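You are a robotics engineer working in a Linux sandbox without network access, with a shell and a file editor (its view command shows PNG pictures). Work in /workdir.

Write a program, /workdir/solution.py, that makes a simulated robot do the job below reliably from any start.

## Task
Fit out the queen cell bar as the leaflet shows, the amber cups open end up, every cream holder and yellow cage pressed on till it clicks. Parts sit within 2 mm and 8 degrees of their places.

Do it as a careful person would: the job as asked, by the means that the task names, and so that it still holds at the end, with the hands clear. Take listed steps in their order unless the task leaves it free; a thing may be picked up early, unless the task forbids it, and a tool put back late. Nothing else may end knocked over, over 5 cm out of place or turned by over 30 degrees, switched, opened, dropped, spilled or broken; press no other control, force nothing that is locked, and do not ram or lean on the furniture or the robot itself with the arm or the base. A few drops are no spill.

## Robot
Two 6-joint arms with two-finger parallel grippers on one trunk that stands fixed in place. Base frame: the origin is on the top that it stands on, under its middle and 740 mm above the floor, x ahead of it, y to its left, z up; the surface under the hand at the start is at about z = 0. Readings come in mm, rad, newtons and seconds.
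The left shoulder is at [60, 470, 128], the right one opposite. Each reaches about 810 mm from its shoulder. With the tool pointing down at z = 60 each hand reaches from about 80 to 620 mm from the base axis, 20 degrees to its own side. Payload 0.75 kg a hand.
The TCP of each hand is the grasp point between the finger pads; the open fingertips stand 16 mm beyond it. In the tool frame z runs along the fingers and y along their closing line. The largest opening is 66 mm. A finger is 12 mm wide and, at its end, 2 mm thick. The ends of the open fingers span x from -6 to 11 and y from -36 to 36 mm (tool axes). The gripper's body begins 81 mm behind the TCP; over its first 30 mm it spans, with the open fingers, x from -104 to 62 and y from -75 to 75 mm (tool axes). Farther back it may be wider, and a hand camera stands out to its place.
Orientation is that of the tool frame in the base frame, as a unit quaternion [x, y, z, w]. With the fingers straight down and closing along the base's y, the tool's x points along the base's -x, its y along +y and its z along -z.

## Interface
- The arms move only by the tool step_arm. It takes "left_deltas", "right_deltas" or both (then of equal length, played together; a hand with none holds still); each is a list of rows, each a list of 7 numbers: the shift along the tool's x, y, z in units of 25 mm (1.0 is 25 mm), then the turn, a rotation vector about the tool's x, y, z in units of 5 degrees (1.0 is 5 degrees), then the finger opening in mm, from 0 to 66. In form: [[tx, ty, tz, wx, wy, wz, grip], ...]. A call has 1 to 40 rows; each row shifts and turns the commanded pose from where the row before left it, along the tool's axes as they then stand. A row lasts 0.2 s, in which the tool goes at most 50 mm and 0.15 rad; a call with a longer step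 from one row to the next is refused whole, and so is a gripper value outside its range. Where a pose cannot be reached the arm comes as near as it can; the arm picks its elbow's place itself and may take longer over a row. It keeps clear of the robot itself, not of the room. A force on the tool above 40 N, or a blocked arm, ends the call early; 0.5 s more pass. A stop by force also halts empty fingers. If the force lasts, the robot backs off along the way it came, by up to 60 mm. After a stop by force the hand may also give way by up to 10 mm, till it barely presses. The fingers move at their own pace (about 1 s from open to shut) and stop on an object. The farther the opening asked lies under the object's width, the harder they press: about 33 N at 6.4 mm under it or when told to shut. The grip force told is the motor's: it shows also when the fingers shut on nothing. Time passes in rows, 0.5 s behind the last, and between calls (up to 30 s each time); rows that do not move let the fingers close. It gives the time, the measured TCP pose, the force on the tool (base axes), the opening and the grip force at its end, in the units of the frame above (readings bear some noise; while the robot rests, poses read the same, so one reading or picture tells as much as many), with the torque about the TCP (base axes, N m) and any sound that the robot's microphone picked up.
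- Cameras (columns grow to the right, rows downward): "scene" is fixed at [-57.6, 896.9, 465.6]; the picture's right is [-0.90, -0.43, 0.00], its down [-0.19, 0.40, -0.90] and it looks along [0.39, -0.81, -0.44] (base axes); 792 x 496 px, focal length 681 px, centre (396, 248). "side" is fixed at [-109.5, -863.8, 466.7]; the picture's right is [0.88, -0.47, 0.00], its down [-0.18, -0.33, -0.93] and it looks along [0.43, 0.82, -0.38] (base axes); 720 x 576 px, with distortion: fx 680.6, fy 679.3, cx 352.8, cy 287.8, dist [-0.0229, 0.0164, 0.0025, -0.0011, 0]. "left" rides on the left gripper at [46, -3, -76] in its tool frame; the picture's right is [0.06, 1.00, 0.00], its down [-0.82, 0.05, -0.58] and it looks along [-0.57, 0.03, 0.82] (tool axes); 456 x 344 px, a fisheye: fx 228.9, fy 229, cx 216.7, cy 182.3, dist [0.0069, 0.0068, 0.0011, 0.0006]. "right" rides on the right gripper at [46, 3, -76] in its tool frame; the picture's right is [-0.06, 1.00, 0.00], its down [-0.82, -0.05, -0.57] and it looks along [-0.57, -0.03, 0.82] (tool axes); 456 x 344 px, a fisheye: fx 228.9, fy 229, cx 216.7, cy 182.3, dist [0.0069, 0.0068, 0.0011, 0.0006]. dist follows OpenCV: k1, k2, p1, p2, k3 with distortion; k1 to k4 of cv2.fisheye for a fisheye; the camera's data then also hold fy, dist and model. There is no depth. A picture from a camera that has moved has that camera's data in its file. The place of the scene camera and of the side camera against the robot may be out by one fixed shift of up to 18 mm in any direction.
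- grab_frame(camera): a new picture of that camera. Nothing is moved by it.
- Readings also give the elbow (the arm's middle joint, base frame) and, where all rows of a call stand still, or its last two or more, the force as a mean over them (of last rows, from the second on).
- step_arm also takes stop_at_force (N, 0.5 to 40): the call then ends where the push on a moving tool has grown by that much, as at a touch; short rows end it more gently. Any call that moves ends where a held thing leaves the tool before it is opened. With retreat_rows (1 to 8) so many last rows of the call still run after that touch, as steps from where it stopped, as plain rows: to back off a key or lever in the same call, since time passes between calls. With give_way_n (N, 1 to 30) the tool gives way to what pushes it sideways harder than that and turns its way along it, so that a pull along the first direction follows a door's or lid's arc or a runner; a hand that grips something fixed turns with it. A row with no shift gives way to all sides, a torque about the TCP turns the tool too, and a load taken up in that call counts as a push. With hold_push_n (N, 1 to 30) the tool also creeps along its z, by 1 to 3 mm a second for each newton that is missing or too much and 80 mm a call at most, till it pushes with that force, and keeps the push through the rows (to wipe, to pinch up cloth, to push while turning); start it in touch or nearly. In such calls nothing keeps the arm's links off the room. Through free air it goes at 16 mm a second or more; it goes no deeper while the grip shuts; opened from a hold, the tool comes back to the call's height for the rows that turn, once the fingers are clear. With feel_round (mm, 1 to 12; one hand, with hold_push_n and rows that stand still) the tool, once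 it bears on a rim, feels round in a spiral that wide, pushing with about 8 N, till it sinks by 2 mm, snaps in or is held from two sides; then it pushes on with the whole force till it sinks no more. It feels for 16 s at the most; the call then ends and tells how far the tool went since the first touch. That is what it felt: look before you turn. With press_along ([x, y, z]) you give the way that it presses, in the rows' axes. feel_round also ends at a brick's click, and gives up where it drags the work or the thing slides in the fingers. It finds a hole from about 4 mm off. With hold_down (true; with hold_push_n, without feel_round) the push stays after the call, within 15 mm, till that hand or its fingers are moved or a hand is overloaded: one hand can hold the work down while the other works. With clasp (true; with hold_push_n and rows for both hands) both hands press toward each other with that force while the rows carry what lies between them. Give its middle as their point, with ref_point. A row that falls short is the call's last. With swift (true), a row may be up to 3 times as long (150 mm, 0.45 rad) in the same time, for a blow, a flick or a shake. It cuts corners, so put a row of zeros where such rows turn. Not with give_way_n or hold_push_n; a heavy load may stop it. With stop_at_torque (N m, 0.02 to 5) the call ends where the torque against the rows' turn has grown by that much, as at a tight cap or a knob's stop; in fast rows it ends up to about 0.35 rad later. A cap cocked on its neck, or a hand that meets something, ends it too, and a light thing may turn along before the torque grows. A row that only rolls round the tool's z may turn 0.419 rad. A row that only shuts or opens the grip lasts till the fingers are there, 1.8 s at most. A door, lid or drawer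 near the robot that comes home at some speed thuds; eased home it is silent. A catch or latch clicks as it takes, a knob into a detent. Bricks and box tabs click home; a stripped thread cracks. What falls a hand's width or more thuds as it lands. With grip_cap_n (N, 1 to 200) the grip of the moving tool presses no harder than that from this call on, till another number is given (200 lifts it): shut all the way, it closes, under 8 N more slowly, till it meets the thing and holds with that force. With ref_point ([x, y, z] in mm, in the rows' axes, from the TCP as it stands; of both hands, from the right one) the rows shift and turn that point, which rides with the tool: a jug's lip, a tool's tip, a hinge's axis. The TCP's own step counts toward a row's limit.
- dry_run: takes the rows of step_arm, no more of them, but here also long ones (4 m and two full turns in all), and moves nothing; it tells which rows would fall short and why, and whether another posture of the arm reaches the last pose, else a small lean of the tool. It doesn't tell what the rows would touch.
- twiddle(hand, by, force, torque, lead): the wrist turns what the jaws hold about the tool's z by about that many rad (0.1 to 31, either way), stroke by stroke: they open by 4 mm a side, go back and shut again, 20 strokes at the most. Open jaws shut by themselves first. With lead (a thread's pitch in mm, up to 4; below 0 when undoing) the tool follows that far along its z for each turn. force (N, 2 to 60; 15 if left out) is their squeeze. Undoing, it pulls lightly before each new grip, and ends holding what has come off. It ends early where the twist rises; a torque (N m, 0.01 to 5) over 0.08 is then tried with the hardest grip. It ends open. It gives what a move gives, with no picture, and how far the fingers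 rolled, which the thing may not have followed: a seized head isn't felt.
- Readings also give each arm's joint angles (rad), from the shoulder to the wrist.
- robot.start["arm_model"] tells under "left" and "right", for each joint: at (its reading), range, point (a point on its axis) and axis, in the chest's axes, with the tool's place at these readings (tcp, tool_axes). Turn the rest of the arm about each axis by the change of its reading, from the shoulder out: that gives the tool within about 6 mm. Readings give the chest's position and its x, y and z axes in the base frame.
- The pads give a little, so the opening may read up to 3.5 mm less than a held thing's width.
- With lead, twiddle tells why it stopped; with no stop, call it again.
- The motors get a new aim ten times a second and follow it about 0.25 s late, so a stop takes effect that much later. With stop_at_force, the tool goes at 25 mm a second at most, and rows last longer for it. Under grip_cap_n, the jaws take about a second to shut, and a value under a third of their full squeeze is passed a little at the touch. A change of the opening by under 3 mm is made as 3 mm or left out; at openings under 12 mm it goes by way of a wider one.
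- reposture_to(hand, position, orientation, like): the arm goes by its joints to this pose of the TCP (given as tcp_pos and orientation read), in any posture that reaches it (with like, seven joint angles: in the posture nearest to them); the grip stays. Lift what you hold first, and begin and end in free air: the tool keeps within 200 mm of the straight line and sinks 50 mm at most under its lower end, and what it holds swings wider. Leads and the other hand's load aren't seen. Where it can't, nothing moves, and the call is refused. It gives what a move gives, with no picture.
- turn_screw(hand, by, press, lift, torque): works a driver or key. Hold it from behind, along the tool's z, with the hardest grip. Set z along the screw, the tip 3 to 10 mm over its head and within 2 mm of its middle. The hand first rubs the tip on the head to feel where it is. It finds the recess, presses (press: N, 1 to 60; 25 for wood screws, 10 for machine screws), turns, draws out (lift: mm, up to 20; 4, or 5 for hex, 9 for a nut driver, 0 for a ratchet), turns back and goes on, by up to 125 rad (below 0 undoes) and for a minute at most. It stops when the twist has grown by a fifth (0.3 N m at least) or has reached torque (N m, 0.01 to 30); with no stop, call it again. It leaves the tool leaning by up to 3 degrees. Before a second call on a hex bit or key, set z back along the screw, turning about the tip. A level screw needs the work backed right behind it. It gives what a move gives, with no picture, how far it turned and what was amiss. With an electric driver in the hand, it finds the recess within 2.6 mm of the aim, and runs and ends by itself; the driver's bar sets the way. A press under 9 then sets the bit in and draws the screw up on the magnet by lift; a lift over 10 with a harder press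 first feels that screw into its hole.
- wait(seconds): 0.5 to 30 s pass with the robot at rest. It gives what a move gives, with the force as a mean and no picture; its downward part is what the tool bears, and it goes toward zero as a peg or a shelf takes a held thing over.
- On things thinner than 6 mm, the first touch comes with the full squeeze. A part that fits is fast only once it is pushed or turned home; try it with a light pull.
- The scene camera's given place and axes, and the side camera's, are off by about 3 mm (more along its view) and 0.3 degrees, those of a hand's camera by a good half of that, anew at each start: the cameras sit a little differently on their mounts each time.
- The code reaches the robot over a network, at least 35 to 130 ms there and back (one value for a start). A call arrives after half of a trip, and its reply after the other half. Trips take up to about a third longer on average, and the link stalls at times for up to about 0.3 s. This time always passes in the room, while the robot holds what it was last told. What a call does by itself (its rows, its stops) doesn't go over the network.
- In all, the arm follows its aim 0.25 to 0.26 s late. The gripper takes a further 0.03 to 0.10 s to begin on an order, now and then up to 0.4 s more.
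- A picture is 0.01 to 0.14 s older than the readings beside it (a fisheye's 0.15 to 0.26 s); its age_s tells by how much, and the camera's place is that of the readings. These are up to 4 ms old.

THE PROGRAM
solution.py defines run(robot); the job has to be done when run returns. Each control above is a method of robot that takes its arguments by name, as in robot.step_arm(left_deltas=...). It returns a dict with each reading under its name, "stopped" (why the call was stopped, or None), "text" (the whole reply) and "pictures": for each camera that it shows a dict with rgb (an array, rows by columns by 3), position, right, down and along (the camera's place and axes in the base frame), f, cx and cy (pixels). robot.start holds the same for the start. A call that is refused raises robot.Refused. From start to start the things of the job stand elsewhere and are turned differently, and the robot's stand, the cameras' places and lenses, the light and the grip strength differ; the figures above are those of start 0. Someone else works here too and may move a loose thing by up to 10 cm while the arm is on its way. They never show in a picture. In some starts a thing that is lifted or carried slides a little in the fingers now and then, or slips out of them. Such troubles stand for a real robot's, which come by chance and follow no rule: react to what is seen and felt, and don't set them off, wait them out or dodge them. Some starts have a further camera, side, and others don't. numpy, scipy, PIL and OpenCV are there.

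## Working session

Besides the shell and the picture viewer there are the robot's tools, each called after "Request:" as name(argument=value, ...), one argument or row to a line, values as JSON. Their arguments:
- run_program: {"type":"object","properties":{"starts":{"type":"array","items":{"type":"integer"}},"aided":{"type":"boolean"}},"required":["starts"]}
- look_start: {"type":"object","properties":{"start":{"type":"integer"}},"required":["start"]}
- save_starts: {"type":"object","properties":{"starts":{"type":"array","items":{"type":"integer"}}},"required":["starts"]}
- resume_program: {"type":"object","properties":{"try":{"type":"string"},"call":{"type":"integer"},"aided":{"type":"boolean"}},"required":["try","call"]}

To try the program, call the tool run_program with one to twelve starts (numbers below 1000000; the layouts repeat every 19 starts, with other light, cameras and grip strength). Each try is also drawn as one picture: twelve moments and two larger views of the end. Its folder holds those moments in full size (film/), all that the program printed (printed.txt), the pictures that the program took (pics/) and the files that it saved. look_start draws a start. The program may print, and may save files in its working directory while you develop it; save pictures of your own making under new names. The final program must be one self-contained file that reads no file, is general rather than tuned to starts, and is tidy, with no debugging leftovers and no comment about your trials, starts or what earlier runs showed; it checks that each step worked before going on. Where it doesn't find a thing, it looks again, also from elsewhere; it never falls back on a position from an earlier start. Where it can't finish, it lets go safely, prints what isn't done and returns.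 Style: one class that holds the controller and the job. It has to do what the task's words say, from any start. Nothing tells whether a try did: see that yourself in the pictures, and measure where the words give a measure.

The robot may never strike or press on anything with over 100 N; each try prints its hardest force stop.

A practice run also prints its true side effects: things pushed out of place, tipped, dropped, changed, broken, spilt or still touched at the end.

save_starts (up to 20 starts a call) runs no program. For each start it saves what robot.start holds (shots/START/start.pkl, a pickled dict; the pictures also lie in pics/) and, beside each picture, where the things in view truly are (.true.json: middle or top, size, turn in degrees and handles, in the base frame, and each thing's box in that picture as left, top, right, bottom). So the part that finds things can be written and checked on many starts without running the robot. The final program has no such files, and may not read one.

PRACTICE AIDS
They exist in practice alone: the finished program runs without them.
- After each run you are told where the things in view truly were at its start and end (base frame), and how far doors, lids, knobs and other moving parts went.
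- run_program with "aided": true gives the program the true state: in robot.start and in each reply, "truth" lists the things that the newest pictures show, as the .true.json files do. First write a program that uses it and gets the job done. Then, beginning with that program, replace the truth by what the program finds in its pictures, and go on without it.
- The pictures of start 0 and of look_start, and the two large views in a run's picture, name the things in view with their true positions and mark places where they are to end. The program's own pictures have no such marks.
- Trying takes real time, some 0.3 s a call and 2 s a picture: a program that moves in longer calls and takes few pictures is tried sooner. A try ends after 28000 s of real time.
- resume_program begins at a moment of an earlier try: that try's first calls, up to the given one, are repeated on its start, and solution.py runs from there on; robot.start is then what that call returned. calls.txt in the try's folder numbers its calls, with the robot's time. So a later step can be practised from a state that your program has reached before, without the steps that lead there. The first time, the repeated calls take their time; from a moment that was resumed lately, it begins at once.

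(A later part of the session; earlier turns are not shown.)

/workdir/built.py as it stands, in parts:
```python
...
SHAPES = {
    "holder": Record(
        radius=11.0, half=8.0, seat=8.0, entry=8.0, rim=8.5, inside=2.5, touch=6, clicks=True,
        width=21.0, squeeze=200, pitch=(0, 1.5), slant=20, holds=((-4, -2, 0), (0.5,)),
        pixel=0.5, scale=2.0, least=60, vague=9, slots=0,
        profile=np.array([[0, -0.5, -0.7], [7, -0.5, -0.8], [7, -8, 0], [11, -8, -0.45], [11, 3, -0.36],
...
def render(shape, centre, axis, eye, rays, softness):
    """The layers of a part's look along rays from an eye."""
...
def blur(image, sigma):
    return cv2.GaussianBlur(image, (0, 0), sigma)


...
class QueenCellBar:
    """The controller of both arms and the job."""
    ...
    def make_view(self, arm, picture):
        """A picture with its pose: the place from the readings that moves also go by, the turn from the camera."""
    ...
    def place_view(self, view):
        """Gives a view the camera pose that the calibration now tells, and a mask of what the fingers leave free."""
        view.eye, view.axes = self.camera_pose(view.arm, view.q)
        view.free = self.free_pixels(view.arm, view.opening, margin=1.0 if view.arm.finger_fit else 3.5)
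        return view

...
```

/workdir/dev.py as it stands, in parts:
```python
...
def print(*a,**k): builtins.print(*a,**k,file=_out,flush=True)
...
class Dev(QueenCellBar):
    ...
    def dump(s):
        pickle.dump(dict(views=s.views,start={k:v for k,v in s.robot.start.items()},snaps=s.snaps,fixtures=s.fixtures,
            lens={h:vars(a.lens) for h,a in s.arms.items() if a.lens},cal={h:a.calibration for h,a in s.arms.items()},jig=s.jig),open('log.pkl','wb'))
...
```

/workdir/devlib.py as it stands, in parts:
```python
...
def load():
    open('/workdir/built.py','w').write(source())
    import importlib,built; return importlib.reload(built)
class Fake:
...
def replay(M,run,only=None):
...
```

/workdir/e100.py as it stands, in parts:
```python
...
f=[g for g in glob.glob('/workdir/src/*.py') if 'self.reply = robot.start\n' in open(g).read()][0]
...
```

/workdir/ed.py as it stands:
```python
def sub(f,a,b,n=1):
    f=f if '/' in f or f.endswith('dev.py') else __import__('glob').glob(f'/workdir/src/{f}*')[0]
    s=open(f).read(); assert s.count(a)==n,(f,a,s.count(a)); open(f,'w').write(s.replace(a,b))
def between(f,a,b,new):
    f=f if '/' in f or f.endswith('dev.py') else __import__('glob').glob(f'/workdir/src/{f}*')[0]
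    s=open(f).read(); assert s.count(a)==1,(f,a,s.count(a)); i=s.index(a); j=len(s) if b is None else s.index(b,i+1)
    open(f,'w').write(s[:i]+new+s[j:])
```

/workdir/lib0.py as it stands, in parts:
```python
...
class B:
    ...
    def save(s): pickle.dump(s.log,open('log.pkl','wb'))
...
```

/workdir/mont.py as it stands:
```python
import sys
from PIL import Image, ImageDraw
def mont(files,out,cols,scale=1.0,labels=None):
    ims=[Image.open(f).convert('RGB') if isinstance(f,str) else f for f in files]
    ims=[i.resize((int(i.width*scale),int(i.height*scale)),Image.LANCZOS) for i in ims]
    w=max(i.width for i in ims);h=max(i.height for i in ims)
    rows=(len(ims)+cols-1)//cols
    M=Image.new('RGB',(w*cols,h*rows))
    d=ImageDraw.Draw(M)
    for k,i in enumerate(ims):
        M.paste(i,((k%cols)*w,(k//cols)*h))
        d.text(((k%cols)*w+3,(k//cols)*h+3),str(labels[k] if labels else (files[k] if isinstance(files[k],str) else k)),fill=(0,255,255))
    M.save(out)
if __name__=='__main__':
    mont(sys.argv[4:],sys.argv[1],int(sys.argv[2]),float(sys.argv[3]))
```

Request:
save_starts(
  starts=[260,261,262,263,264,265,266,267,268,269,270,271,272,273,274,275,276,277,278,279],
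)

```text
shots/260: start.pkl, pics/000_scene.true.json, pics/000_right.true.json, pics/000_left.true.json, pics/000_side.true.json
shots/261: start.pkl, pics/000_scene.true.json, pics/000_right.true.json, pics/000_left.true.json, pics/000_side.true.json
shots/262: start.pkl, pics/000_scene.true.json, pics/000_right.true.json, pics/000_left.true.json, pics/000_side.true.json
shots/263: start.pkl, pics/000_scene.true.json, pics/000_right.true.json, pics/000_left.true.json, pics/000_side.true.json
shots/264: start.pkl, pics/000_scene.true.json, pics/000_right.true.json, pics/000_left.true.json, pics/000_side.true.json
shots/265: start.pkl, pics/000_scene.true.json, pics/000_right.true.json, pics/000_left.true.json, pics/000_side.true.json
shots/266: start.pkl, pics/000_scene.true.json, pics/000_right.true.json, pics/000_left.true.json, pics/000_side.true.json
shots/267: start.pkl, pics/000_scene.true.json, pics/000_right.true.json, pics/000_left.true.json, pics/000_side.true.json
shots/268: start.pkl, pics/000_scene.true.json, pics/000_right.true.json, pics/000_left.true.json, pics/000_side.true.json
shots/269: start.pkl, pics/000_scene.true.json, pics/000_right.true.json, pics/000_left.true.json, pics/000_side.true.json
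shots/270: start.pkl, pics/000_scene.true.json, pics/000_right.true.json, pics/000_left.true.json, pics/000_side.true.json
shots/271: start.pkl, pics/000_scene.true.json, pics/000_right.true.json, pics/000_left.true.json, pics/000_side.true.json
shots/272: start.pkl, pics/000_scene.true.json, pics/000_right.true.json, pics/000_left.true.json, pics/000_side.true.json
shots/273: start.pkl, pics/000_scene.true.json, pics/000_right.true.json, pics/000_left.true.json, pics/000_side.true.json
shots/274: start.pkl, pics/000_scene.true.json, pics/000_right.true.json, pics/000_left.true.json, pics/000_side.true.json
shots/275: start.pkl, pics/000_scene.true.json, pics/000_right.true.json, pics/000_left.true.json, pics/000_side.true.json
shots/276: start.pkl, pics/000_scene.true.json, pics/000_right.true.json, pics/000_left.true.json, pics/000_side.true.json
shots/277: start.pkl, pics/000_scene.true.json, pics/000_right.true.json, pics/000_left.true.json, pics/000_side.true.json
shots/278: start.pkl, pics/000_scene.true.json, pics/000_right.true.json, pics/000_left.true.json, pics/000_side.true.json
shots/279: start.pkl, pics/000_scene.true.json, pics/000_right.true.json, pics/000_left.true.json, pics/000_side.true.json
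```

Request:
save_starts(
  starts=[280,281,282,283,284,285,286,287,288,289,290,291,292,293,294,295,296,297,298,299],
)

```text
shots/280: start.pkl, pics/000_scene.true.json, pics/000_right.true.json, pics/000_left.true.json, pics/000_side.true.json
shots/281: start.pkl, pics/000_scene.true.json, pics/000_right.true.json, pics/000_left.true.json, pics/000_side.true.json
shots/282: start.pkl, pics/000_scene.true.json, pics/000_right.true.json, pics/000_left.true.json, pics/000_side.true.json
shots/283: start.pkl, pics/000_scene.true.json, pics/000_right.true.json, pics/000_left.true.json, pics/000_side.true.json
shots/284: start.pkl, pics/000_scene.true.json, pics/000_right.true.json, pics/000_left.true.json, pics/000_side.true.json
shots/285: start.pkl, pics/000_scene.true.json, pics/000_right.true.json, pics/000_left.true.json, pics/000_side.true.json
shots/286: start.pkl, pics/000_scene.true.json, pics/000_right.true.json, pics/000_left.true.json, pics/000_side.true.json
shots/287: start.pkl, pics/000_scene.true.json, pics/000_right.true.json, pics/000_left.true.json, pics/000_side.true.json
shots/288: start.pkl, pics/000_scene.true.json, pics/000_right.true.json, pics/000_left.true.json, pics/000_side.true.json
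shots/289: start.pkl, pics/000_scene.true.json, pics/000_right.true.json, pics/000_left.true.json, pics/000_side.true.json
shots/290: start.pkl, pics/000_scene.true.json, pics/000_right.true.json, pics/000_left.true.json, pics/000_side.true.json
shots/291: start.pkl, pics/000_scene.true.json, pics/000_right.true.json, pics/000_left.true.json, pics/000_side.true.json
shots/292: start.pkl, pics/000_scene.true.json, pics/000_right.true.json, pics/000_left.true.json, pics/000_side.true.json
shots/293: start.pkl, pics/000_scene.true.json, pics/000_right.true.json, pics/000_left.true.json, pics/000_side.true.json
shots/294: start.pkl, pics/000_scene.true.json, pics/000_right.true.json, pics/000_left.true.json, pics/000_side.true.json
shots/295: start.pkl, pics/000_scene.true.json, pics/000_right.true.json, pics/000_left.true.json, pics/000_side.true.json
shots/296: start.pkl, pics/000_scene.true.json, pics/000_right.true.json, pics/000_left.true.json, pics/000_side.true.json
shots/297: start.pkl, pics/000_scene.true.json, pics/000_right.true.json, pics/000_left.true.json, pics/000_side.true.json
shots/298: start.pkl, pics/000_scene.true.json, pics/000_right.true.json, pics/000_left.true.json, pics/000_side.true.json
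shots/299: start.pkl, pics/000_scene.true.json, pics/000_right.true.json, pics/000_left.true.json, pics/000_side.true.json
```

Request:
save_starts(
  starts=[300,301,302,303,304,305,306,307,308,309,310,311,312,313,314,315,316,317,75,81],
)

```text
shots/300: start.pkl, pics/000_scene.true.json, pics/000_right.true.json, pics/000_left.true.json, pics/000_side.true.json
shots/301: start.pkl, pics/000_scene.true.json, pics/000_right.true.json, pics/000_left.true.json, pics/000_side.true.json
shots/302: start.pkl, pics/000_scene.true.json, pics/000_right.true.json, pics/000_left.true.json, pics/000_side.true.json
shots/303: start.pkl, pics/000_scene.true.json, pics/000_right.true.json, pics/000_left.true.json, pics/000_side.true.json
shots/304: start.pkl, pics/000_scene.true.json, pics/000_right.true.json, pics/000_left.true.json, pics/000_side.true.json
shots/305: start.pkl, pics/000_scene.true.json, pics/000_right.true.json, pics/000_left.true.json, pics/000_side.true.json
shots/306: start.pkl, pics/000_scene.true.json, pics/000_right.true.json, pics/000_left.true.json, pics/000_side.true.json
shots/307: start.pkl, pics/000_scene.true.json, pics/000_right.true.json, pics/000_left.true.json, pics/000_side.true.json
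shots/308: start.pkl, pics/000_scene.true.json, pics/000_right.true.json, pics/000_left.true.json, pics/000_side.true.json
shots/309: start.pkl, pics/000_scene.true.json, pics/000_right.true.json, pics/000_left.true.json, pics/000_side.true.json
shots/310: start.pkl, pics/000_scene.true.json, pics/000_right.true.json, pics/000_left.true.json, pics/000_side.true.json
shots/311: start.pkl, pics/000_scene.true.json, pics/000_right.true.json, pics/000_left.true.json, pics/000_side.true.json
shots/312: start.pkl, pics/000_scene.true.json, pics/000_right.true.json, pics/000_left.true.json, pics/000_side.true.json
shots/313: start.pkl, pics/000_scene.true.json, pics/000_right.true.json, pics/000_left.true.json, pics/000_side.true.json
shots/314: start.pkl, pics/000_scene.true.json, pics/000_right.true.json, pics/000_left.true.json, pics/000_side.true.json
shots/315: start.pkl, pics/000_scene.true.json, pics/000_right.true.json, pics/000_left.true.json, pics/000_side.true.json
shots/316: start.pkl, pics/000_scene.true.json, pics/000_right.true.json, pics/000_left.true.json, pics/000_side.true.json
shots/317: start.pkl, pics/000_scene.true.json, pics/000_right.true.json, pics/000_left.true.json, pics/000_side.true.json
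shots/75: start.pkl, pics/000_scene.true.json, pics/000_right.true.json, pics/000_left.true.json, pics/000_side.true.json
shots/81: start.pkl, pics/000_scene.true.json, pics/000_right.true.json, pics/000_left.true.json, pics/000_side.true.json
```

```bash
cd /workdir && cat > t62.py <<'EOF'
from devlib import *
M=load(); cv2=M.cv2
R=[]
for d in sorted(glob.glob('shots/*'),key=lambda d:int(d[6:])):
    st=pickle.load(open(d+'/start.pkl','rb'))
    J=M.QueenCellBar(Fake(st))
    for h,a in J.arms.items():
        v=J.make_view(a,st['pictures'][h])
        t=np.log(M.blur(v.image,0.6)+6); T=np.stack([t[...,1],t[...,0]-t[...,1],t[...,2]-t[...,1]],-1)
        r=v.lens.rays@v.axes.T; g=v.eye+r*(v.eye[2]/np.maximum(-r[...,2:],1e-3))
        m=v.free&(g[...,0]>60)&(g[...,0]<480)&(np.abs(g[...,1])<500)&(r[...,2]<-0.3)
        P=T[m]; c=np.median(P[P[:,0]>np.median(P[:,0])-0.15],0)
        for _ in range(5): c=np.median(P[(np.abs(P-c)<[0.3,0.07,0.09]).all(1)],0)
        w=m&(np.abs(T-c)<[0.3,0.07,0.09]).all(-1)
        G=v.image[...,1]; hp=G-M.blur(G,1.5); noise=1.48*np.median(np.abs(hp[w]))/np.exp(c[0])
        gm=cv2.morphologyEx(G,cv2.MORPH_GRADIENT,np.ones((3,3))); gb=cv2.morphologyEx(G,cv2.MORPH_GRADIENT,np.ones((11,11)))
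        e=(gb>np.exp(c[0])*0.5)&(gm>=cv2.dilate(gm,np.ones((1,5))))&(gm>0.2*gb); sharp=np.median((gm/np.maximum(gb,1))[e])
        R.append((int(d[6:]),h=='right',*c,w.sum()/m.sum(),(v.image[...,0][w]>=252).mean(),noise,sharp))
R=np.array(R); np.save('tones.npy',R)
np.set_printoptions(precision=3)
print('light red blue share clip noise sharp'); print(np.percentile(R[:,2:],[0,2,10,50,90,98,100],axis=0))
for k,n in ((2,'light'),(3,'red'),(4,'blue'),(6,'clip'),(7,'noise'),(8,'sharp')):
    o=np.argsort(R[:,k]); f=lambda I:' '.join('%d%s:%.3f'%(R[i,0],'lr'[int(R[i,1])],R[i,k]) for i in I)
    print(n,'low',f(o[:9])); print(n,'high',f(o[::-1][:12]))
print(R[(R[:,0]==75)|(R[:,0]==81)])
EOF
python3 t62.py; cat t17.py; cat e100.py | head -60
```

```text
light red blue share clip noise sharp
[[ 4.889 -0.084 -0.387  0.289  0.     0.003  0.586]
 [ 4.94   0.093 -0.367  0.458  0.     0.006  0.602]
 [ 5.     0.142 -0.34   0.553  0.     0.007  0.651]
 [ 5.138  0.179 -0.288  0.646  0.     0.009  0.745]
 [ 5.284  0.225 -0.24   0.783  0.088  0.014  0.821]
 [ 5.356  0.256 -0.212  0.895  0.361  0.016  0.855]
 [ 5.562  0.272 -0.125  0.974  0.981  0.019  0.88 ]]
light low 11r:4.889 310l:4.899 208r:4.919 306r:4.921 269r:4.934 231l:4.939 232l:4.941 299r:4.945 255r:4.945
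light high 229r:5.562 230l:5.477 11l:5.442 237r:5.406 228r:5.382 293l:5.361 8l:5.351 307l:5.349 18l:5.346 216l:5.334 267l:5.333 75l:5.331
red low 228l:-0.084 229r:0.000 258l:0.006 81l:0.027 230l:0.085 200r:0.093 11l:0.094 200l:0.099 250l:0.113
red high 311l:0.272 214l:0.271 280r:0.271 215r:0.267 239l:0.260 211r:0.257 302l:0.256 10l:0.252 233l:0.251 255r:0.247 306l:0.247 239r:0.246
blue low 307r:-0.387 215r:-0.382 315r:-0.379 315l:-0.378 302l:-0.368 211r:-0.368 220l:-0.367 16r:-0.366 297r:-0.365
blue high 258l:-0.125 228l:-0.163 81l:-0.173 75r:-0.206 258r:-0.208 209l:-0.212 229r:-0.213 222l:-0.214 209r:-0.214 218r:-0.215 222r:-0.217 272r:-0.218
clip low 0l:0.000 0r:0.000 1l:0.000 1r:0.000 2l:0.000 2r:0.000 3l:0.000 3r:0.000 5r:0.000
clip high 229r:0.981 230l:0.965 237r:0.510 8l:0.412 267l:0.380 260l:0.370 217l:0.353 293l:0.335 239l:0.317 75l:0.291 307l:0.290 317l:0.286
noise low 229r:0.003 4l:0.005 203l:0.005 257r:0.005 246l:0.006 235r:0.006 316l:0.006 14l:0.006 222l:0.006
noise high 262r:0.019 299l:0.018 208r:0.018 283r:0.017 277l:0.016 299r:0.016 219l:0.016 317r:0.016 221r:0.016 214r:0.016 208l:0.015 252l:0.015
sharp low 310r:0.586 81r:0.592 10r:0.593 269r:0.594 279r:0.598 278r:0.600 252r:0.603 6r:0.618 205r:0.618
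sharp high 270l:0.880 10l:0.875 226l:0.871 213l:0.865 289l:0.859 260l:0.856 283l:0.855 200r:0.855 209r:0.851 216l:0.851 238r:0.849 264l:0.847
[[75.     0.     5.331  0.18  -0.223  0.653  0.291  0.009  0.727]
 [75.     1.     5.14   0.155 -0.206  0.682  0.     0.015  0.708]
 [81.     0.     5.242  0.027 -0.173  0.639  0.     0.008  0.777]
 [81.     1.     5.013  0.159 -0.256  0.525  0.     0.01   0.592]]
# far detection benchmark
from devlib import *
M=load(); from built import *
import built
KN={'cream cup holder':'holder','amber cell cup':'cup','yellow roller cage':'cage'}
runs=sorted(r[5:] for r in glob.glob('runs/02[3-9]_start*')+glob.glob('runs/0[3-9]?_start*') if os.path.exists(r+'/log.pkl'))
if len(sys.argv)>1: runs=[r for r in runs if eval(sys.argv[1])]
def groups(L):
    G=[];cur=[]
    for i,e in enumerate(L['views']):
        if e['tag']=='overview': cur.append(i)
        elif cur: G.append(cur); cur=[]
    return G
tot={k:[] for k in KINDS}
for run in runs:
    L=pickle.load(open(f'runs/{run}/log.pkl','rb')); G=groups(L)
    if len(G)<2: continue
    g=G[1][:10]
    J,V,L=replay(M,run,list(range(12))+g)
    views=[V[i] for i in g]
    J.seek_table(views); J.seek_fixtures(views,2.0)
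    T={}
    for e in L['views'][:g[-1]+1]:
        for n,t in enumerate(e['truth']):
            if t['name'] in KN: T[(t['name'],tuple(np.round(np.array(t['centre'])/8)))]=t
    P=J.seek_parts(views); out=[]
    for k in KINDS:
        tr=[np.array(t['centre']) for t in T.values() if KN[t['name']]==k]
        ps=[p for p in P if p.kind==k]
        ok=[min(np.linalg.norm((p.centre-c)[:2]) for c in tr)<18 for p in ps]
        weak=min([p.promise for p,o in zip(ps,ok) if o][:4]) if sum(ok)>=4 else 0
        fs=[p for p,o in zip(ps,ok) if not o]
        tot[k].append((weak,fs[0].promise if fs else 0))
        out.append('%s %.2f/%.2f%s'%(k[:2],*tot[k][-1],'@%d,%d'%tuple(fs[0].centre[:2]) if fs and fs[0].promise>weak*.6 else ''))
    print(run,' '.join(out))
for k in KINDS: a=np.array(tot[k]); print(k,'weak',np.sort(a[:,0])[:5],'false',np.sort(a[:,1])[::-1][:5],'inversions',(a[:,0]<a[:,1]).sum())
from ed import sub, between
# ---- tuning
sub('10_', '''# rim: held up higher than this over its seat, it has missed the mouth. inside: this low it has surely found it.
''', '''# rim: held up higher than this over its seat, it has missed the mouth. inside: this low it has surely found it.
# touch: a push of this many newtons tells that it bears on something.
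''')
between('10_', 'SHAPES = {', 'KINDS = list(SHAPES)', '''SHAPES = {
    "holder": Record(
        radius=11.0, half=8.0, seat=8.0, entry=8.0, rim=8.5, inside=2.5, touch=6, clicks=True,
        width=21.0, squeeze=200, pitch=(0, 1.5), slant=20, holds=((-4, -2, 0), (0.5,)),
        pixel=0.5, scale=2.0, least=60, vague=9, slots=0,
        profile=np.array([[0, -0.5, -0.7], [7, -0.5, -0.8], [7, -8, 0], [11, -8, -0.45], [11, 3, -0.36],
                          [9.5, 3, -0.2], [9.5, 6.7, -0.08], [8.05, 8, 0], [7.05, 8, 0], [6.1, 6.6, -0.5],
                          [6.1, 3.5, -0.29], [0, 3.5, 0]])),
    "cup": Record(
        radius=6.0, half=6.5, seat=17.8, entry=5.0, rim=3.0, inside=0.0, touch=10, clicks=False,
        width=11.0, squeeze=12, pitch=(15, 0.4), slant=15, holds=((0.5, 2), (-2.5,)),
        pixel=0.4, scale=2.0, least=70, vague=9, slots=0,
        profile=np.array([[0, -6.5, 0], [4.9, -6.5, -0.1], [5.5, 6.5, 0], [4, 6.5, -0.93], [3.6, -5, -1.3],
                          [0, -5, 0]])),
    "cage": Record(
        radius=11.5, half=34.0, seat=45.3, entry=13.0, rim=3.7, inside=2.5, touch=6, clicks=True,
        width=21.0, squeeze=200, pitch=(0, 1.5), slant=0, holds=((12, 18), (8, 0, 18, -8, -18, 26, -26)),
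        pixel=0.8, scale=4.0, least=700, vague=1, slots=8,
        profile=np.array([[0, 32, -0.7], [9.4, 32, -0.65], [9.4, -34, 0], [11, -34, 0], [11, -24.2, -0.15],
                          [10.8, 26.6, 0], [10.8, 34, 0], [0, 34, 0]])),
}
''')
sub('20_', '''    def between(self, arm, start''', '''    def push(self, arm):
        """The force with which the tool bears down."""
        return self.reply[f"{arm.hand}_ft_force"][2]

    def between(self, arm, start''')
sub('80_', '''        while heights[-1] > shape.inside and (len(heights) < 4 or heights[-4] - heights[-1] > 1.5):
''', '''        while heights[-1] > shape.inside:
            patience = 2 if self.push(arm) > shape.touch else 6
            if len(heights) > patience and heights[-1 - patience] - heights[-1] < 1.5:
                break
''')
sub('80_', '''or self.reply[f"{arm.hand}_ft_force"][2] > 31:''', '''or self.push(arm) > 31:''')
sub('70_', '''stance.cost += 8 * max(0.8 + arm.crank''', '''stance.cost += 15 * max(0.8 + arm.crank''')

# ---- tidying
sub('10_', '''    return np.array([[radius * np.cos(a), radius * np.sin(a), h] for a in angles for h in (-half, 0, half)]) @ frame_of(axis).T
''', '''    points = np.array([[radius * np.cos(a), radius * np.sin(a), h] for a in angles for h in (-half, 0, half)])
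    return points @ frame_of(axis).T
''')
sub('10_', '''        return np.maximum(ramp(red, 0.1, 0.3) * ramp(blue, -0.12, -0.42), ramp(red - 0.2 * np.minimum(light + 1.7, 0), 0.38, 0.5))
''', '''        return np.maximum(ramp(red, 0.1, 0.3) * ramp(blue, -0.12, -0.42),
                          ramp(red - 0.2 * np.minimum(light + 1.7, 0), 0.38, 0.5))
''')
sub('10_', '''    return cv2.morphologyEx(blur(image, 0.7), cv2.MORPH_OPEN, cv2.getStructuringElement(cv2.MORPH_ELLIPSE, (width, width)))
''', '''    disc = cv2.getStructuringElement(cv2.MORPH_ELLIPSE, (width, width))
    return cv2.morphologyEx(blur(image, 0.7), cv2.MORPH_OPEN, disc)
''')
sub('30_', '''"""Each pixel's lightness against that of the table, and its redness and blueness against those of wood as light."""''',
 '''"""Each pixel's lightness against the table's, and its redness and blueness against those of wood as light."""''')
sub('30_', '''        wood = view.free & ((view.lens.rays @ view.axes[2]) < -0.6) & (np.abs(tones - WOOD_TONES) < WOOD_TONE_SPREAD).all(-1)
''', '''        downward = view.lens.rays @ view.axes[2] < -0.6
        wood = view.free & downward & (np.abs(tones - WOOD_TONES) < WOOD_TONE_SPREAD).all(-1)
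```

```bash
cd /workdir && cat > t63.py <<'EOF'
from devlib import *
L=sys.argv[1:]
W=Image.new('RGB',(456*3,344*((len(L)+2)//3)))
for i,s in enumerate(L):
    im=Image.open(f'shots/{s[:-1]}/pics/000_{"left" if s[-1]=="l" else "right"}.png').convert('RGB'); ImageDraw.Draw(im).text((5,5),s,fill=(255,0,255)); W.paste(im,(456*(i%3),344*(i//3)))
W.save('v/a.png')
EOF
python3 t63.py 229r 230l 237r 228l 258l 200l 267l 260l 11l
```

```text
(no output)
```

View /workdir/v/a.png

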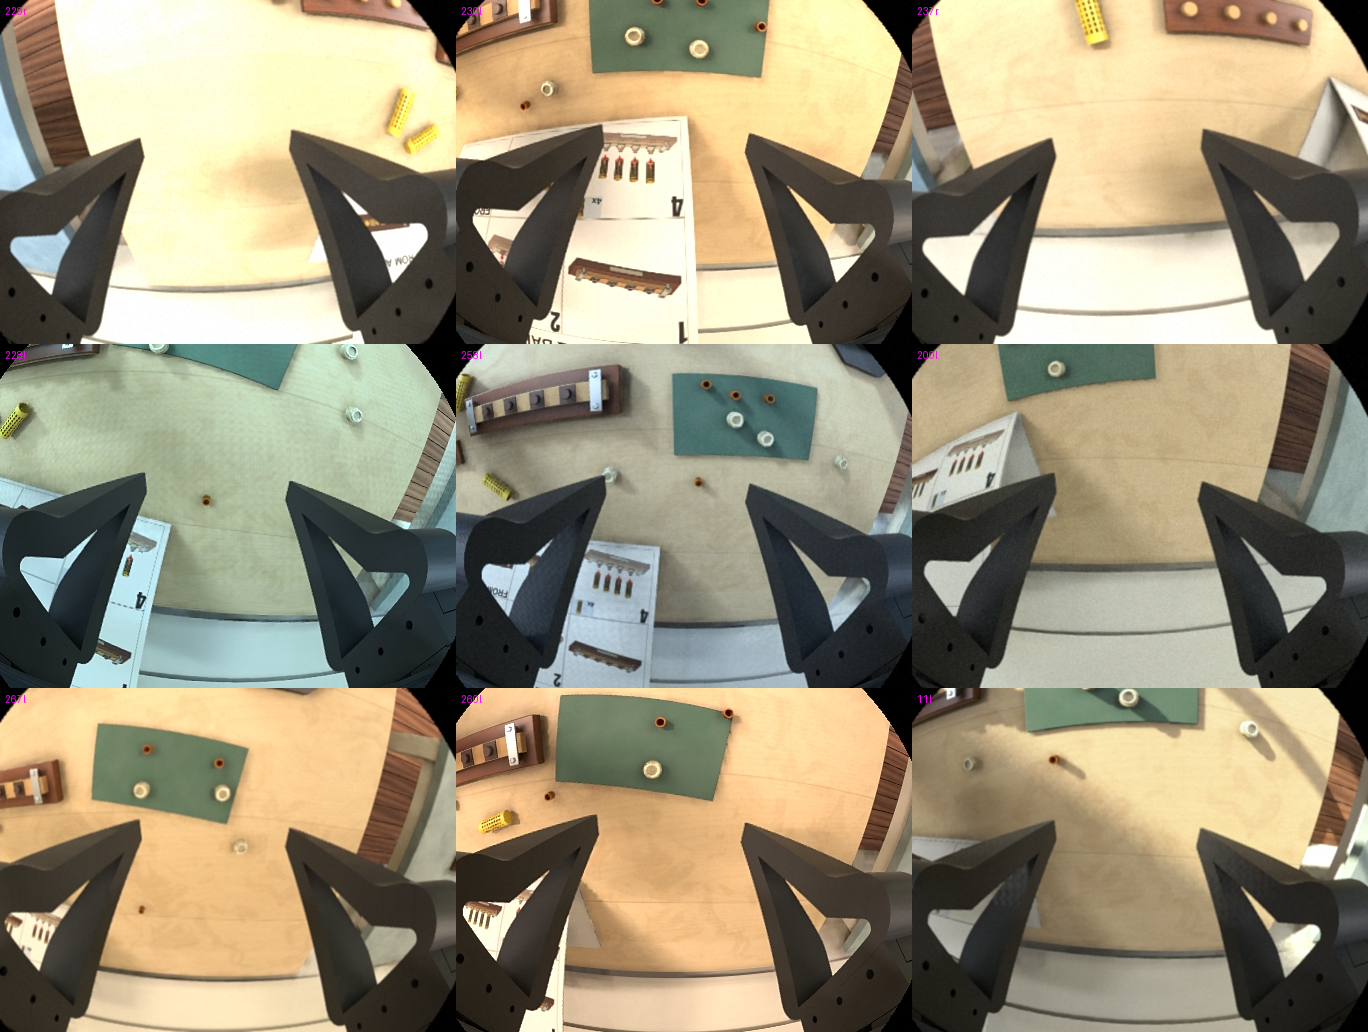

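```bash
cd /workdir && cat > t64.py <<'EOF'
from devlib import *
import cv2
fs=['shots/229/pics/000_right.png','shots/230/pics/000_left.png','runs/036_start75/pics/175_left.png','runs/036_start75/pics/181_left.png']
rows=[]
for f in fs:
    im=np.asarray(Image.open(f).convert('RGB')).astype(np.float32)
    rows.append(np.concatenate([np.clip((im[...,c]-155)*2.55,0,255) for c in range(3)],1))
Image.fromarray(np.concatenate(rows,0).astype(np.uint8)).save('v/a.png')
EOF
python3 t64.py
```

```text
(no output)
```

View /workdir/v/a.png

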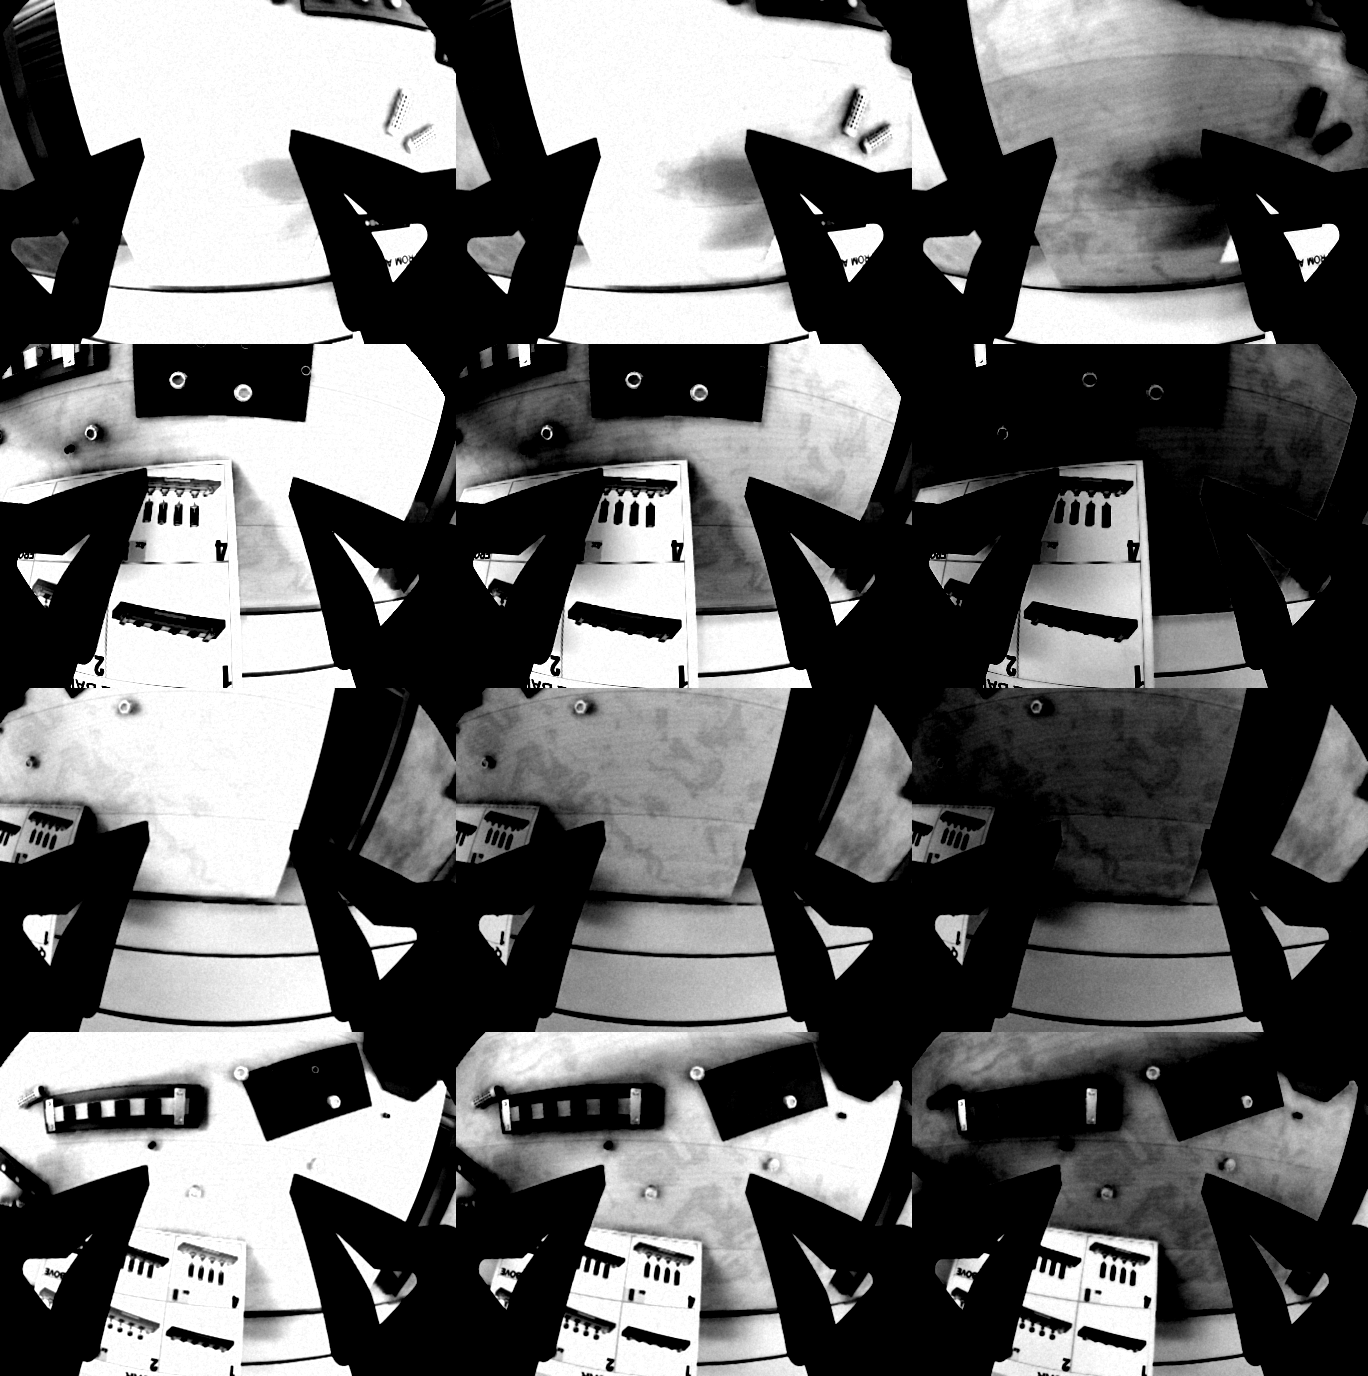

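```bash
cd /workdir && cat > t65.py <<'EOF'
# extract a compact data set: per run the overview and the examine / pick / held / sits views with their fits
from devlib import *
M=load()
runs=sorted(r[5:] for r in glob.glob('runs/03[2-5]_start*')+glob.glob('runs/028_start*')+glob.glob('runs/02[56]_start*') if os.path.exists(r+'/log.pkl'))
seen={}
for r in runs: seen[r.split('start')[1]]=r
print(len(seen),sorted(seen.values()))
import collections
L=pickle.load(open(f'runs/{runs[-1]}/log.pkl','rb'))
print(collections.Counter(e['tag'] for e in L['views']))
for e in L['views'][44:62]: print(e['tag'],e['hand'],[(n[1].kind,round(n[1].score)) for n in e['notes']],e['held'] and e['held'].kind)
print(L['views'][50]['truth'][:2])
EOF
python3 t65.py; python3 -c "import matplotlib; print(matplotlib.__version__)"
```

```text
53 ['025_start12', '025_start13', '025_start4', '025_start5', '025_start6', '025_start7', '025_start8', '026_start0', '026_start10', '026_start11', '026_start14', '026_start15', '026_start17', '026_start18', '026_start2', '026_start3', '026_start9', '028_start20', '028_start23', '028_start24', '028_start25', '028_start26', '028_start27', '028_start28', '028_start31', '028_start32', '028_start35', '028_start37', '028_start38', '032_start39', '032_start40', '032_start41', '032_start42', '032_start43', '032_start44', '032_start46', '032_start49', '032_start50', '033_start58', '033_start60', '033_start61', '035_start45', '035_start47', '035_start48', '035_start51', '035_start52', '035_start53', '035_start54', '035_start55', '035_start56', '035_start57', '035_start59', '035_start62']
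Counter({'measure_held': 58, 'overview': 50, 'examine': 50, 'calibrate_arm': 28, 'pick': 21, 'put_on': 12, 'confirm': 6, 'get_ready': 2})
overview left [] None
overview right [] None
overview right [] None
overview right [] None
overview right [] None
overview right [] None
examine left [] None
examine left [('holder', 969)] None
pick left [('holder', 568)] None
measure_held left [('holder', 332)] holder
measure_held left [('holder', 153)] holder
measure_held left [('holder', 191)] holder
measure_held left [('holder', 181)] holder
measure_held left [('holder', 186)] holder
put_on left [('holder', 578)] None
examine left [] None
examine left [('holder', 531)] None
pick left [('holder', 303)] None
[{'name': 'amber cell cup', 'centre': [313.0, 287.0, 12.0], 'size': [12.0, 12.0, 13.0], 'yaw': -93.0, 'tilt': 0, 'foot_top_z': [5.0, 18.0]}, {'name': 'amber cell cup', 'centre': [310.0, 238.0, 12.0], 'size': [12.0, 12.0, 13.0], 'yaw': -93.0, 'tilt': 0, 'foot_top_z': [5.0, 18.0]}]Traceback (most recent call last):
  File "<string>", line 1, in <module>
    import matplotlib; print(matplotlib.__version__)
    ^^^^^^^^^^^^^^^^^
ModuleNotFoundError: No module named 'matplotlib'
```

```bash
cd /workdir && cat > t66.py <<'EOF'
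# tones of bright holder pixels against the wood round them
from devlib import *
M=load(); from built import *
runs=sorted(r[5:] for r in glob.glob('runs/03[25]_start*')+glob.glob('runs/028_start*') if os.path.exists(r+'/log.pkl'))
for run in runs[::2]:
    L=pickle.load(open(f'runs/{run}/log.pkl','rb'))
    I=[i for i,e in enumerate(L['views']) if e['tag']=='examine' and e['notes'] and e['notes'][0][1].kind=='holder' and e['notes'][0][1].score>100 and e['notes'][0][1].centre[2]<10][:3]
    J,V,L=replay(M,run,I); out=[]
    for i in I:
        v=V[i]; f=v.e['notes'][0][1]; v.arm.calibration=v.e['cal']; J.place_view(v)
        m=render(SHAPES['holder'],f.centre,f.axis,v.eye,v.lens.rays@v.axes.T,0.5)[...,0]>0.5
        t=np.log(blur(v.image,0.6)+6); T=np.stack([t[...,1],t[...,0]-t[...,1],t[...,2]-t[...,1]],-1)
        ring=ndimage.binary_dilation(m,iterations=22)&~ndimage.binary_dilation(m,iterations=10)&v.free
        w=np.median(T[ring],0); H=T[ndimage.binary_erosion(m,iterations=2)]-w
        b=H[H[:,0]>np.percentile(H[:,0],75)]; d=H[H[:,0]<np.percentile(H[:,0],50)]
        out.append('R%3.0f top%s low%s'%(np.exp(w[0]+w[1])-6,np.median(b,0),np.median(d,0)))
    print(run[4:],' | '.join(out))
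EOF
python3 t66.py; cat > t67.py <<'EOF'
from devlib import *
r=sys.argv[1]; L=sys.argv[2:]
W=Image.new('RGB',(456*3,344*((len(L)+2)//3)))
for i,s in enumerate(L):
    im=Image.open(glob.glob(f'runs/{r}/pics/{int(s):03d}_*.png')[0]).convert('RGB'); ImageDraw.Draw(im).text((5,5),s,fill=(255,0,255)); W.paste(im,(456*(i%3),344*(i//3)))
W.save('v/a.png')
EOF
python3 t67.py 036_start75 413 417 420 433 442 472
```

```text
start20 R199 top[ 0.2  -0.09  0.09] low[-0.39 -0.03 -0.06] | R152 top[ 0.16 -0.09  0.08] low[-0.39 -0.01 -0.07] | R245 top[ 0.12 -0.12  0.09] low[-0.39 -0.02 -0.05]
start24 R169 top[ 0.04 -0.08  0.07] low[-0.33 -0.06  0.04] | R176 top[ 0.13 -0.09  0.1 ] low[-0.4  -0.02 -0.  ] | R184 top[ 0.5  -0.19  0.15] low[-0.23 -0.03 -0.02]
start26 R192 top[ 0.16 -0.08  0.06] low[-0.2  -0.04 -0.02] | R194 top[-0.04 -0.07  0.08] low[-0.52 -0.01 -0.06] | R190 top[ 0.07 -0.08  0.06] low[-0.22 -0.06  0.01]
start28 R148 top[ 0.13 -0.09  0.07] low[-0.5  -0.02 -0.06] | R182 top[ 0.22 -0.09  0.08] low[-0.24 -0.05 -0.02] | R172 top[ 0.11 -0.08  0.07] low[-0.35 -0.03 -0.03]
start32 R122 top[ 0.04 -0.08  0.05] low[-0.38 -0.02 -0.09] | R155 top[ 0.22 -0.09  0.09] low[-0.32 -0.01 -0.02] | R157 top[ 0.12 -0.09  0.08] low[-0.4  -0.07  0.06]
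start37 R189 top[ 0.05 -0.09  0.09] low[-0.46 -0.01 -0.08] | R155 top[ 0.08 -0.07  0.04] low[-0.32 -0.06 -0.01] | R161 top[ 0.16 -0.08  0.08] low[-0.19 -0.05  0.01]
start39 R241 top[ 0.1  -0.11  0.07] low[-0.43 -0.01 -0.07] | R179 top[ 0.07 -0.08  0.08] low[-0.48 -0.   -0.08] | R191 top[ 0.2  -0.09  0.1 ] low[-0.39 -0.03 -0.  ]
start41 R187 top[ 0.08 -0.08  0.1 ] low[-0.5  -0.02 -0.07] | R168 top[ 0.18 -0.07  0.05] low[-0.34  0.   -0.08] | R166 top[ 0.18 -0.09  0.11] low[-0.57  0.01 -0.09]
start43 R195 top[ 0.12 -0.09  0.08] low[-0.3  -0.05 -0.  ] | R211 top[ 0.1  -0.09  0.05] low[-0.45 -0.02 -0.08] | R189 top[ 0.22 -0.1   0.08] low[-0.23 -0.05 -0.  ]
start45 R190 top[ 0.04 -0.07  0.04] low[-0.26 -0.06  0.02] | R233 top[ 0.18 -0.12  0.1 ] low[-0.55 -0.02 -0.07] | R197 top[ 0.15 -0.08  0.06] low[-0.44 -0.01 -0.07]
start47 R199 top[ 0.15 -0.1   0.09] low[-0.57 -0.01 -0.05] | R189 top[ 0.15 -0.11  0.08] low[-0.4  -0.04 -0.  ] | R197 top[ 0.11 -0.08  0.08] low[-0.36 -0.04  0.02]
start49 R174 top[ 0.18 -0.08  0.07] low[-0.18 -0.05  0.  ] | R181 top[ 0.14 -0.08  0.06] low[-0.22 -0.05 -0.02] | R207 top[ 0.16 -0.09  0.06] low[-0.27 -0.04 -0.03]
start45 R195 top[-0.02 -0.07  0.04] low[-0.37 -0.06  0.01] | R244 top[-0.02 -0.08  0.04] low[-0.62  0.03 -0.15] | R201 top[ 0.13 -0.08  0.06] low[-0.46 -0.01 -0.07]
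start48 R182 top[ 0.14 -0.08  0.07] low[-0.26 -0.03 -0.02] | R170 top[-0.02 -0.06  0.02] low[-0.51  0.05 -0.15] | R211 top[ 0.06 -0.07  0.05] low[-0.52  0.02 -0.1 ]
start52 R173 top[ 0.1  -0.09  0.1 ] low[-0.61  0.02 -0.12] | R189 top[ 0.12 -0.08  0.05] low[-0.23 -0.04 -0.  ] | R127 top[ 0.15 -0.09  0.07] low[-0.16 -0.07  0.04]
start54 R192 top[-0.06 -0.06  0.03] low[-0.63  0.04 -0.15] | R189 top[ 0.06 -0.08  0.06] low[-0.65  0.03 -0.13] | R131 top[ 0.12 -0.08  0.06] low[-0.29 -0.04 -0.  ]
start56 R196 top[ 0.22 -0.09  0.08] low[-0.08 -0.05  0.01] | R190 top[ 0.06 -0.07  0.05] low[-0.63  0.02 -0.11] | R187 top[ 0.1  -0.07  0.04] low[-0.41  0.02 -0.1 ]
start59 R183 top[ 0.2  -0.08  0.08] low[-0.16 -0.06  0.03] | R160 top[ 0.16 -0.08  0.07] low[-0.19 -0.03 -0.01] | R171 top[-0.07 -0.06  0.02] low[-0.53  0.   -0.08]
```

View /workdir/v/a.png

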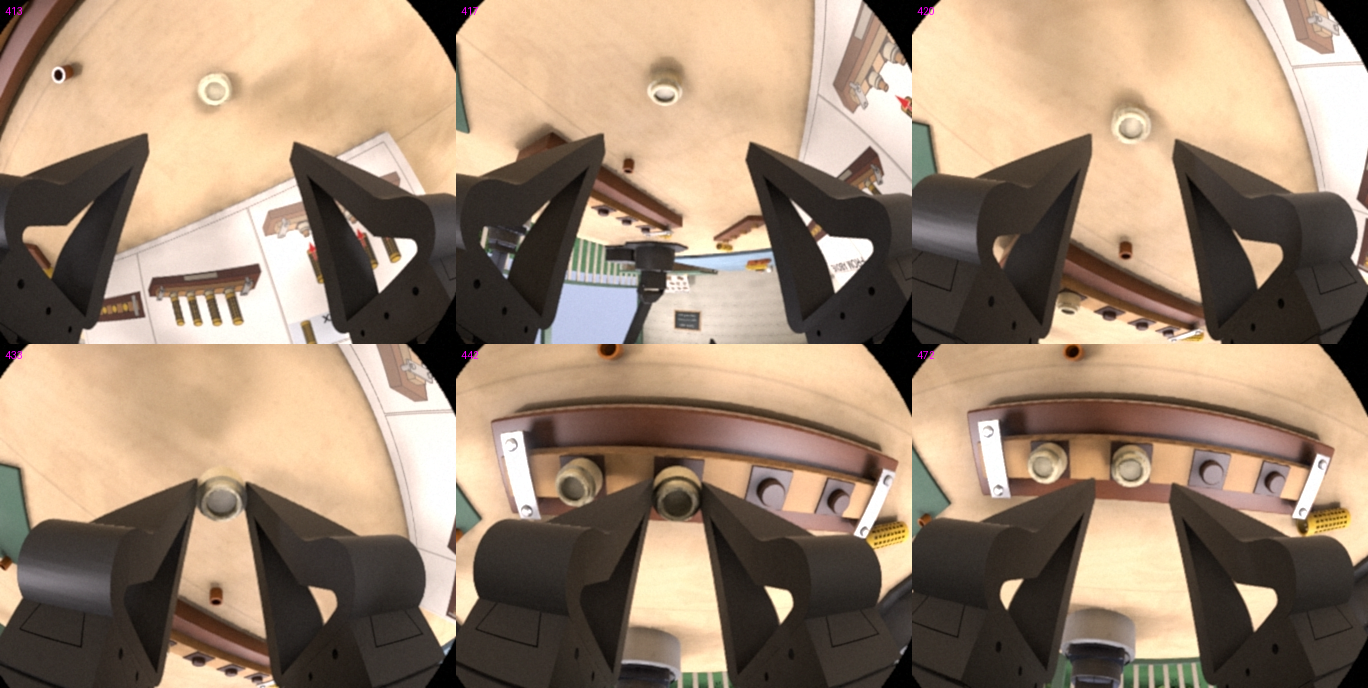

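```bash
cd /workdir && cat > t68.py <<'EOF'
# compact copies of dev runs: everything but the pictures of calibration and later overviews
from devlib import *
os.makedirs('ov',exist_ok=True)
KN={'cream cup holder':'holder','amber cell cup':'cup','yellow roller cage':'cage'}
runs=sorted(r[5:] for r in glob.glob('runs/03[2-9]_start*')+glob.glob('runs/028_start*')+glob.glob('runs/02[56]_start*') if os.path.exists(r+'/log.pkl'))
seen={}
for r in runs: seen[r.split('start')[1]]=r
for run in seen.values():
    if os.path.exists(f'ov/{run}.pkl'): continue
    L=pickle.load(open(f'runs/{run}/log.pkl','rb')); G=[];cur=[]
    for i,e in enumerate(L['views']):
        if e['tag']=='overview': cur.append(i)
        elif cur: G.append(cur); cur=[]
    if len(G)<2: continue
    g=G[1][:10]; T={}
    for e in L['views'][:g[-1]+1]:
        for t in e['truth']: T[(t['name'],tuple(np.round(np.array(t['centre'])/8)))]=t
    L['start']={k:v for k,v in L['start'].items() if k!='pictures'}
    L['lens']={h:{k:v for k,v in l.items() if k!='rays'} for h,l in L['lens'].items()}
    pickle.dump(dict(start=L['start'],lens=L['lens'],cal=L['cal'],jig=L['jig'],fixtures=L['fixtures'],views=[L['views'][i] for i in g],truth=list(T.values())),open(f'ov/{run}.pkl','wb'))
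EOF
python3 t68.py; ls ov | wc -l; du -sh ov; ls src; grep -n "table_tones\|WOOD_\|\.tones" src/*.py
```

```text
53
156M	ov
10_head.py
20_arm.py
30_view.py
40_plan.py
50_parts.py
60_survey.py
70_choose.py
80_handle.py
90_job.py
src/10_head.py:75:WOOD_TONES, WOOD_TONE_SPREAD = np.array([5.1, 0.21, -0.32]), np.array([0.7, 0.16, 0.22])
src/20_arm.py:37:                     bias=np.zeros(6), play=np.zeros(6), grip=66.0, held=None, lens=None, table_tones=[],
src/30_view.py:22:        view.tones = self.tones(view)
src/30_view.py:48:        wood = view.free & downward & (np.abs(tones - WOOD_TONES) < WOOD_TONE_SPREAD).all(-1)
src/30_view.py:49:        if wood.sum() > 3000 and len(view.arm.table_tones) < 9:
src/30_view.py:50:            view.arm.table_tones.append(np.median(tones[wood], 0))
src/30_view.py:51:        tones -= np.median(view.arm.table_tones or [WOOD_TONES], 0).astype(np.float32)
src/50_parts.py:12:        tones = sample(view.tones, pixels)
src/60_survey.py:37:            totals = totals + weight * np.array([sample(likeness(kind, view.tones), pixels) for kind in kinds])
```

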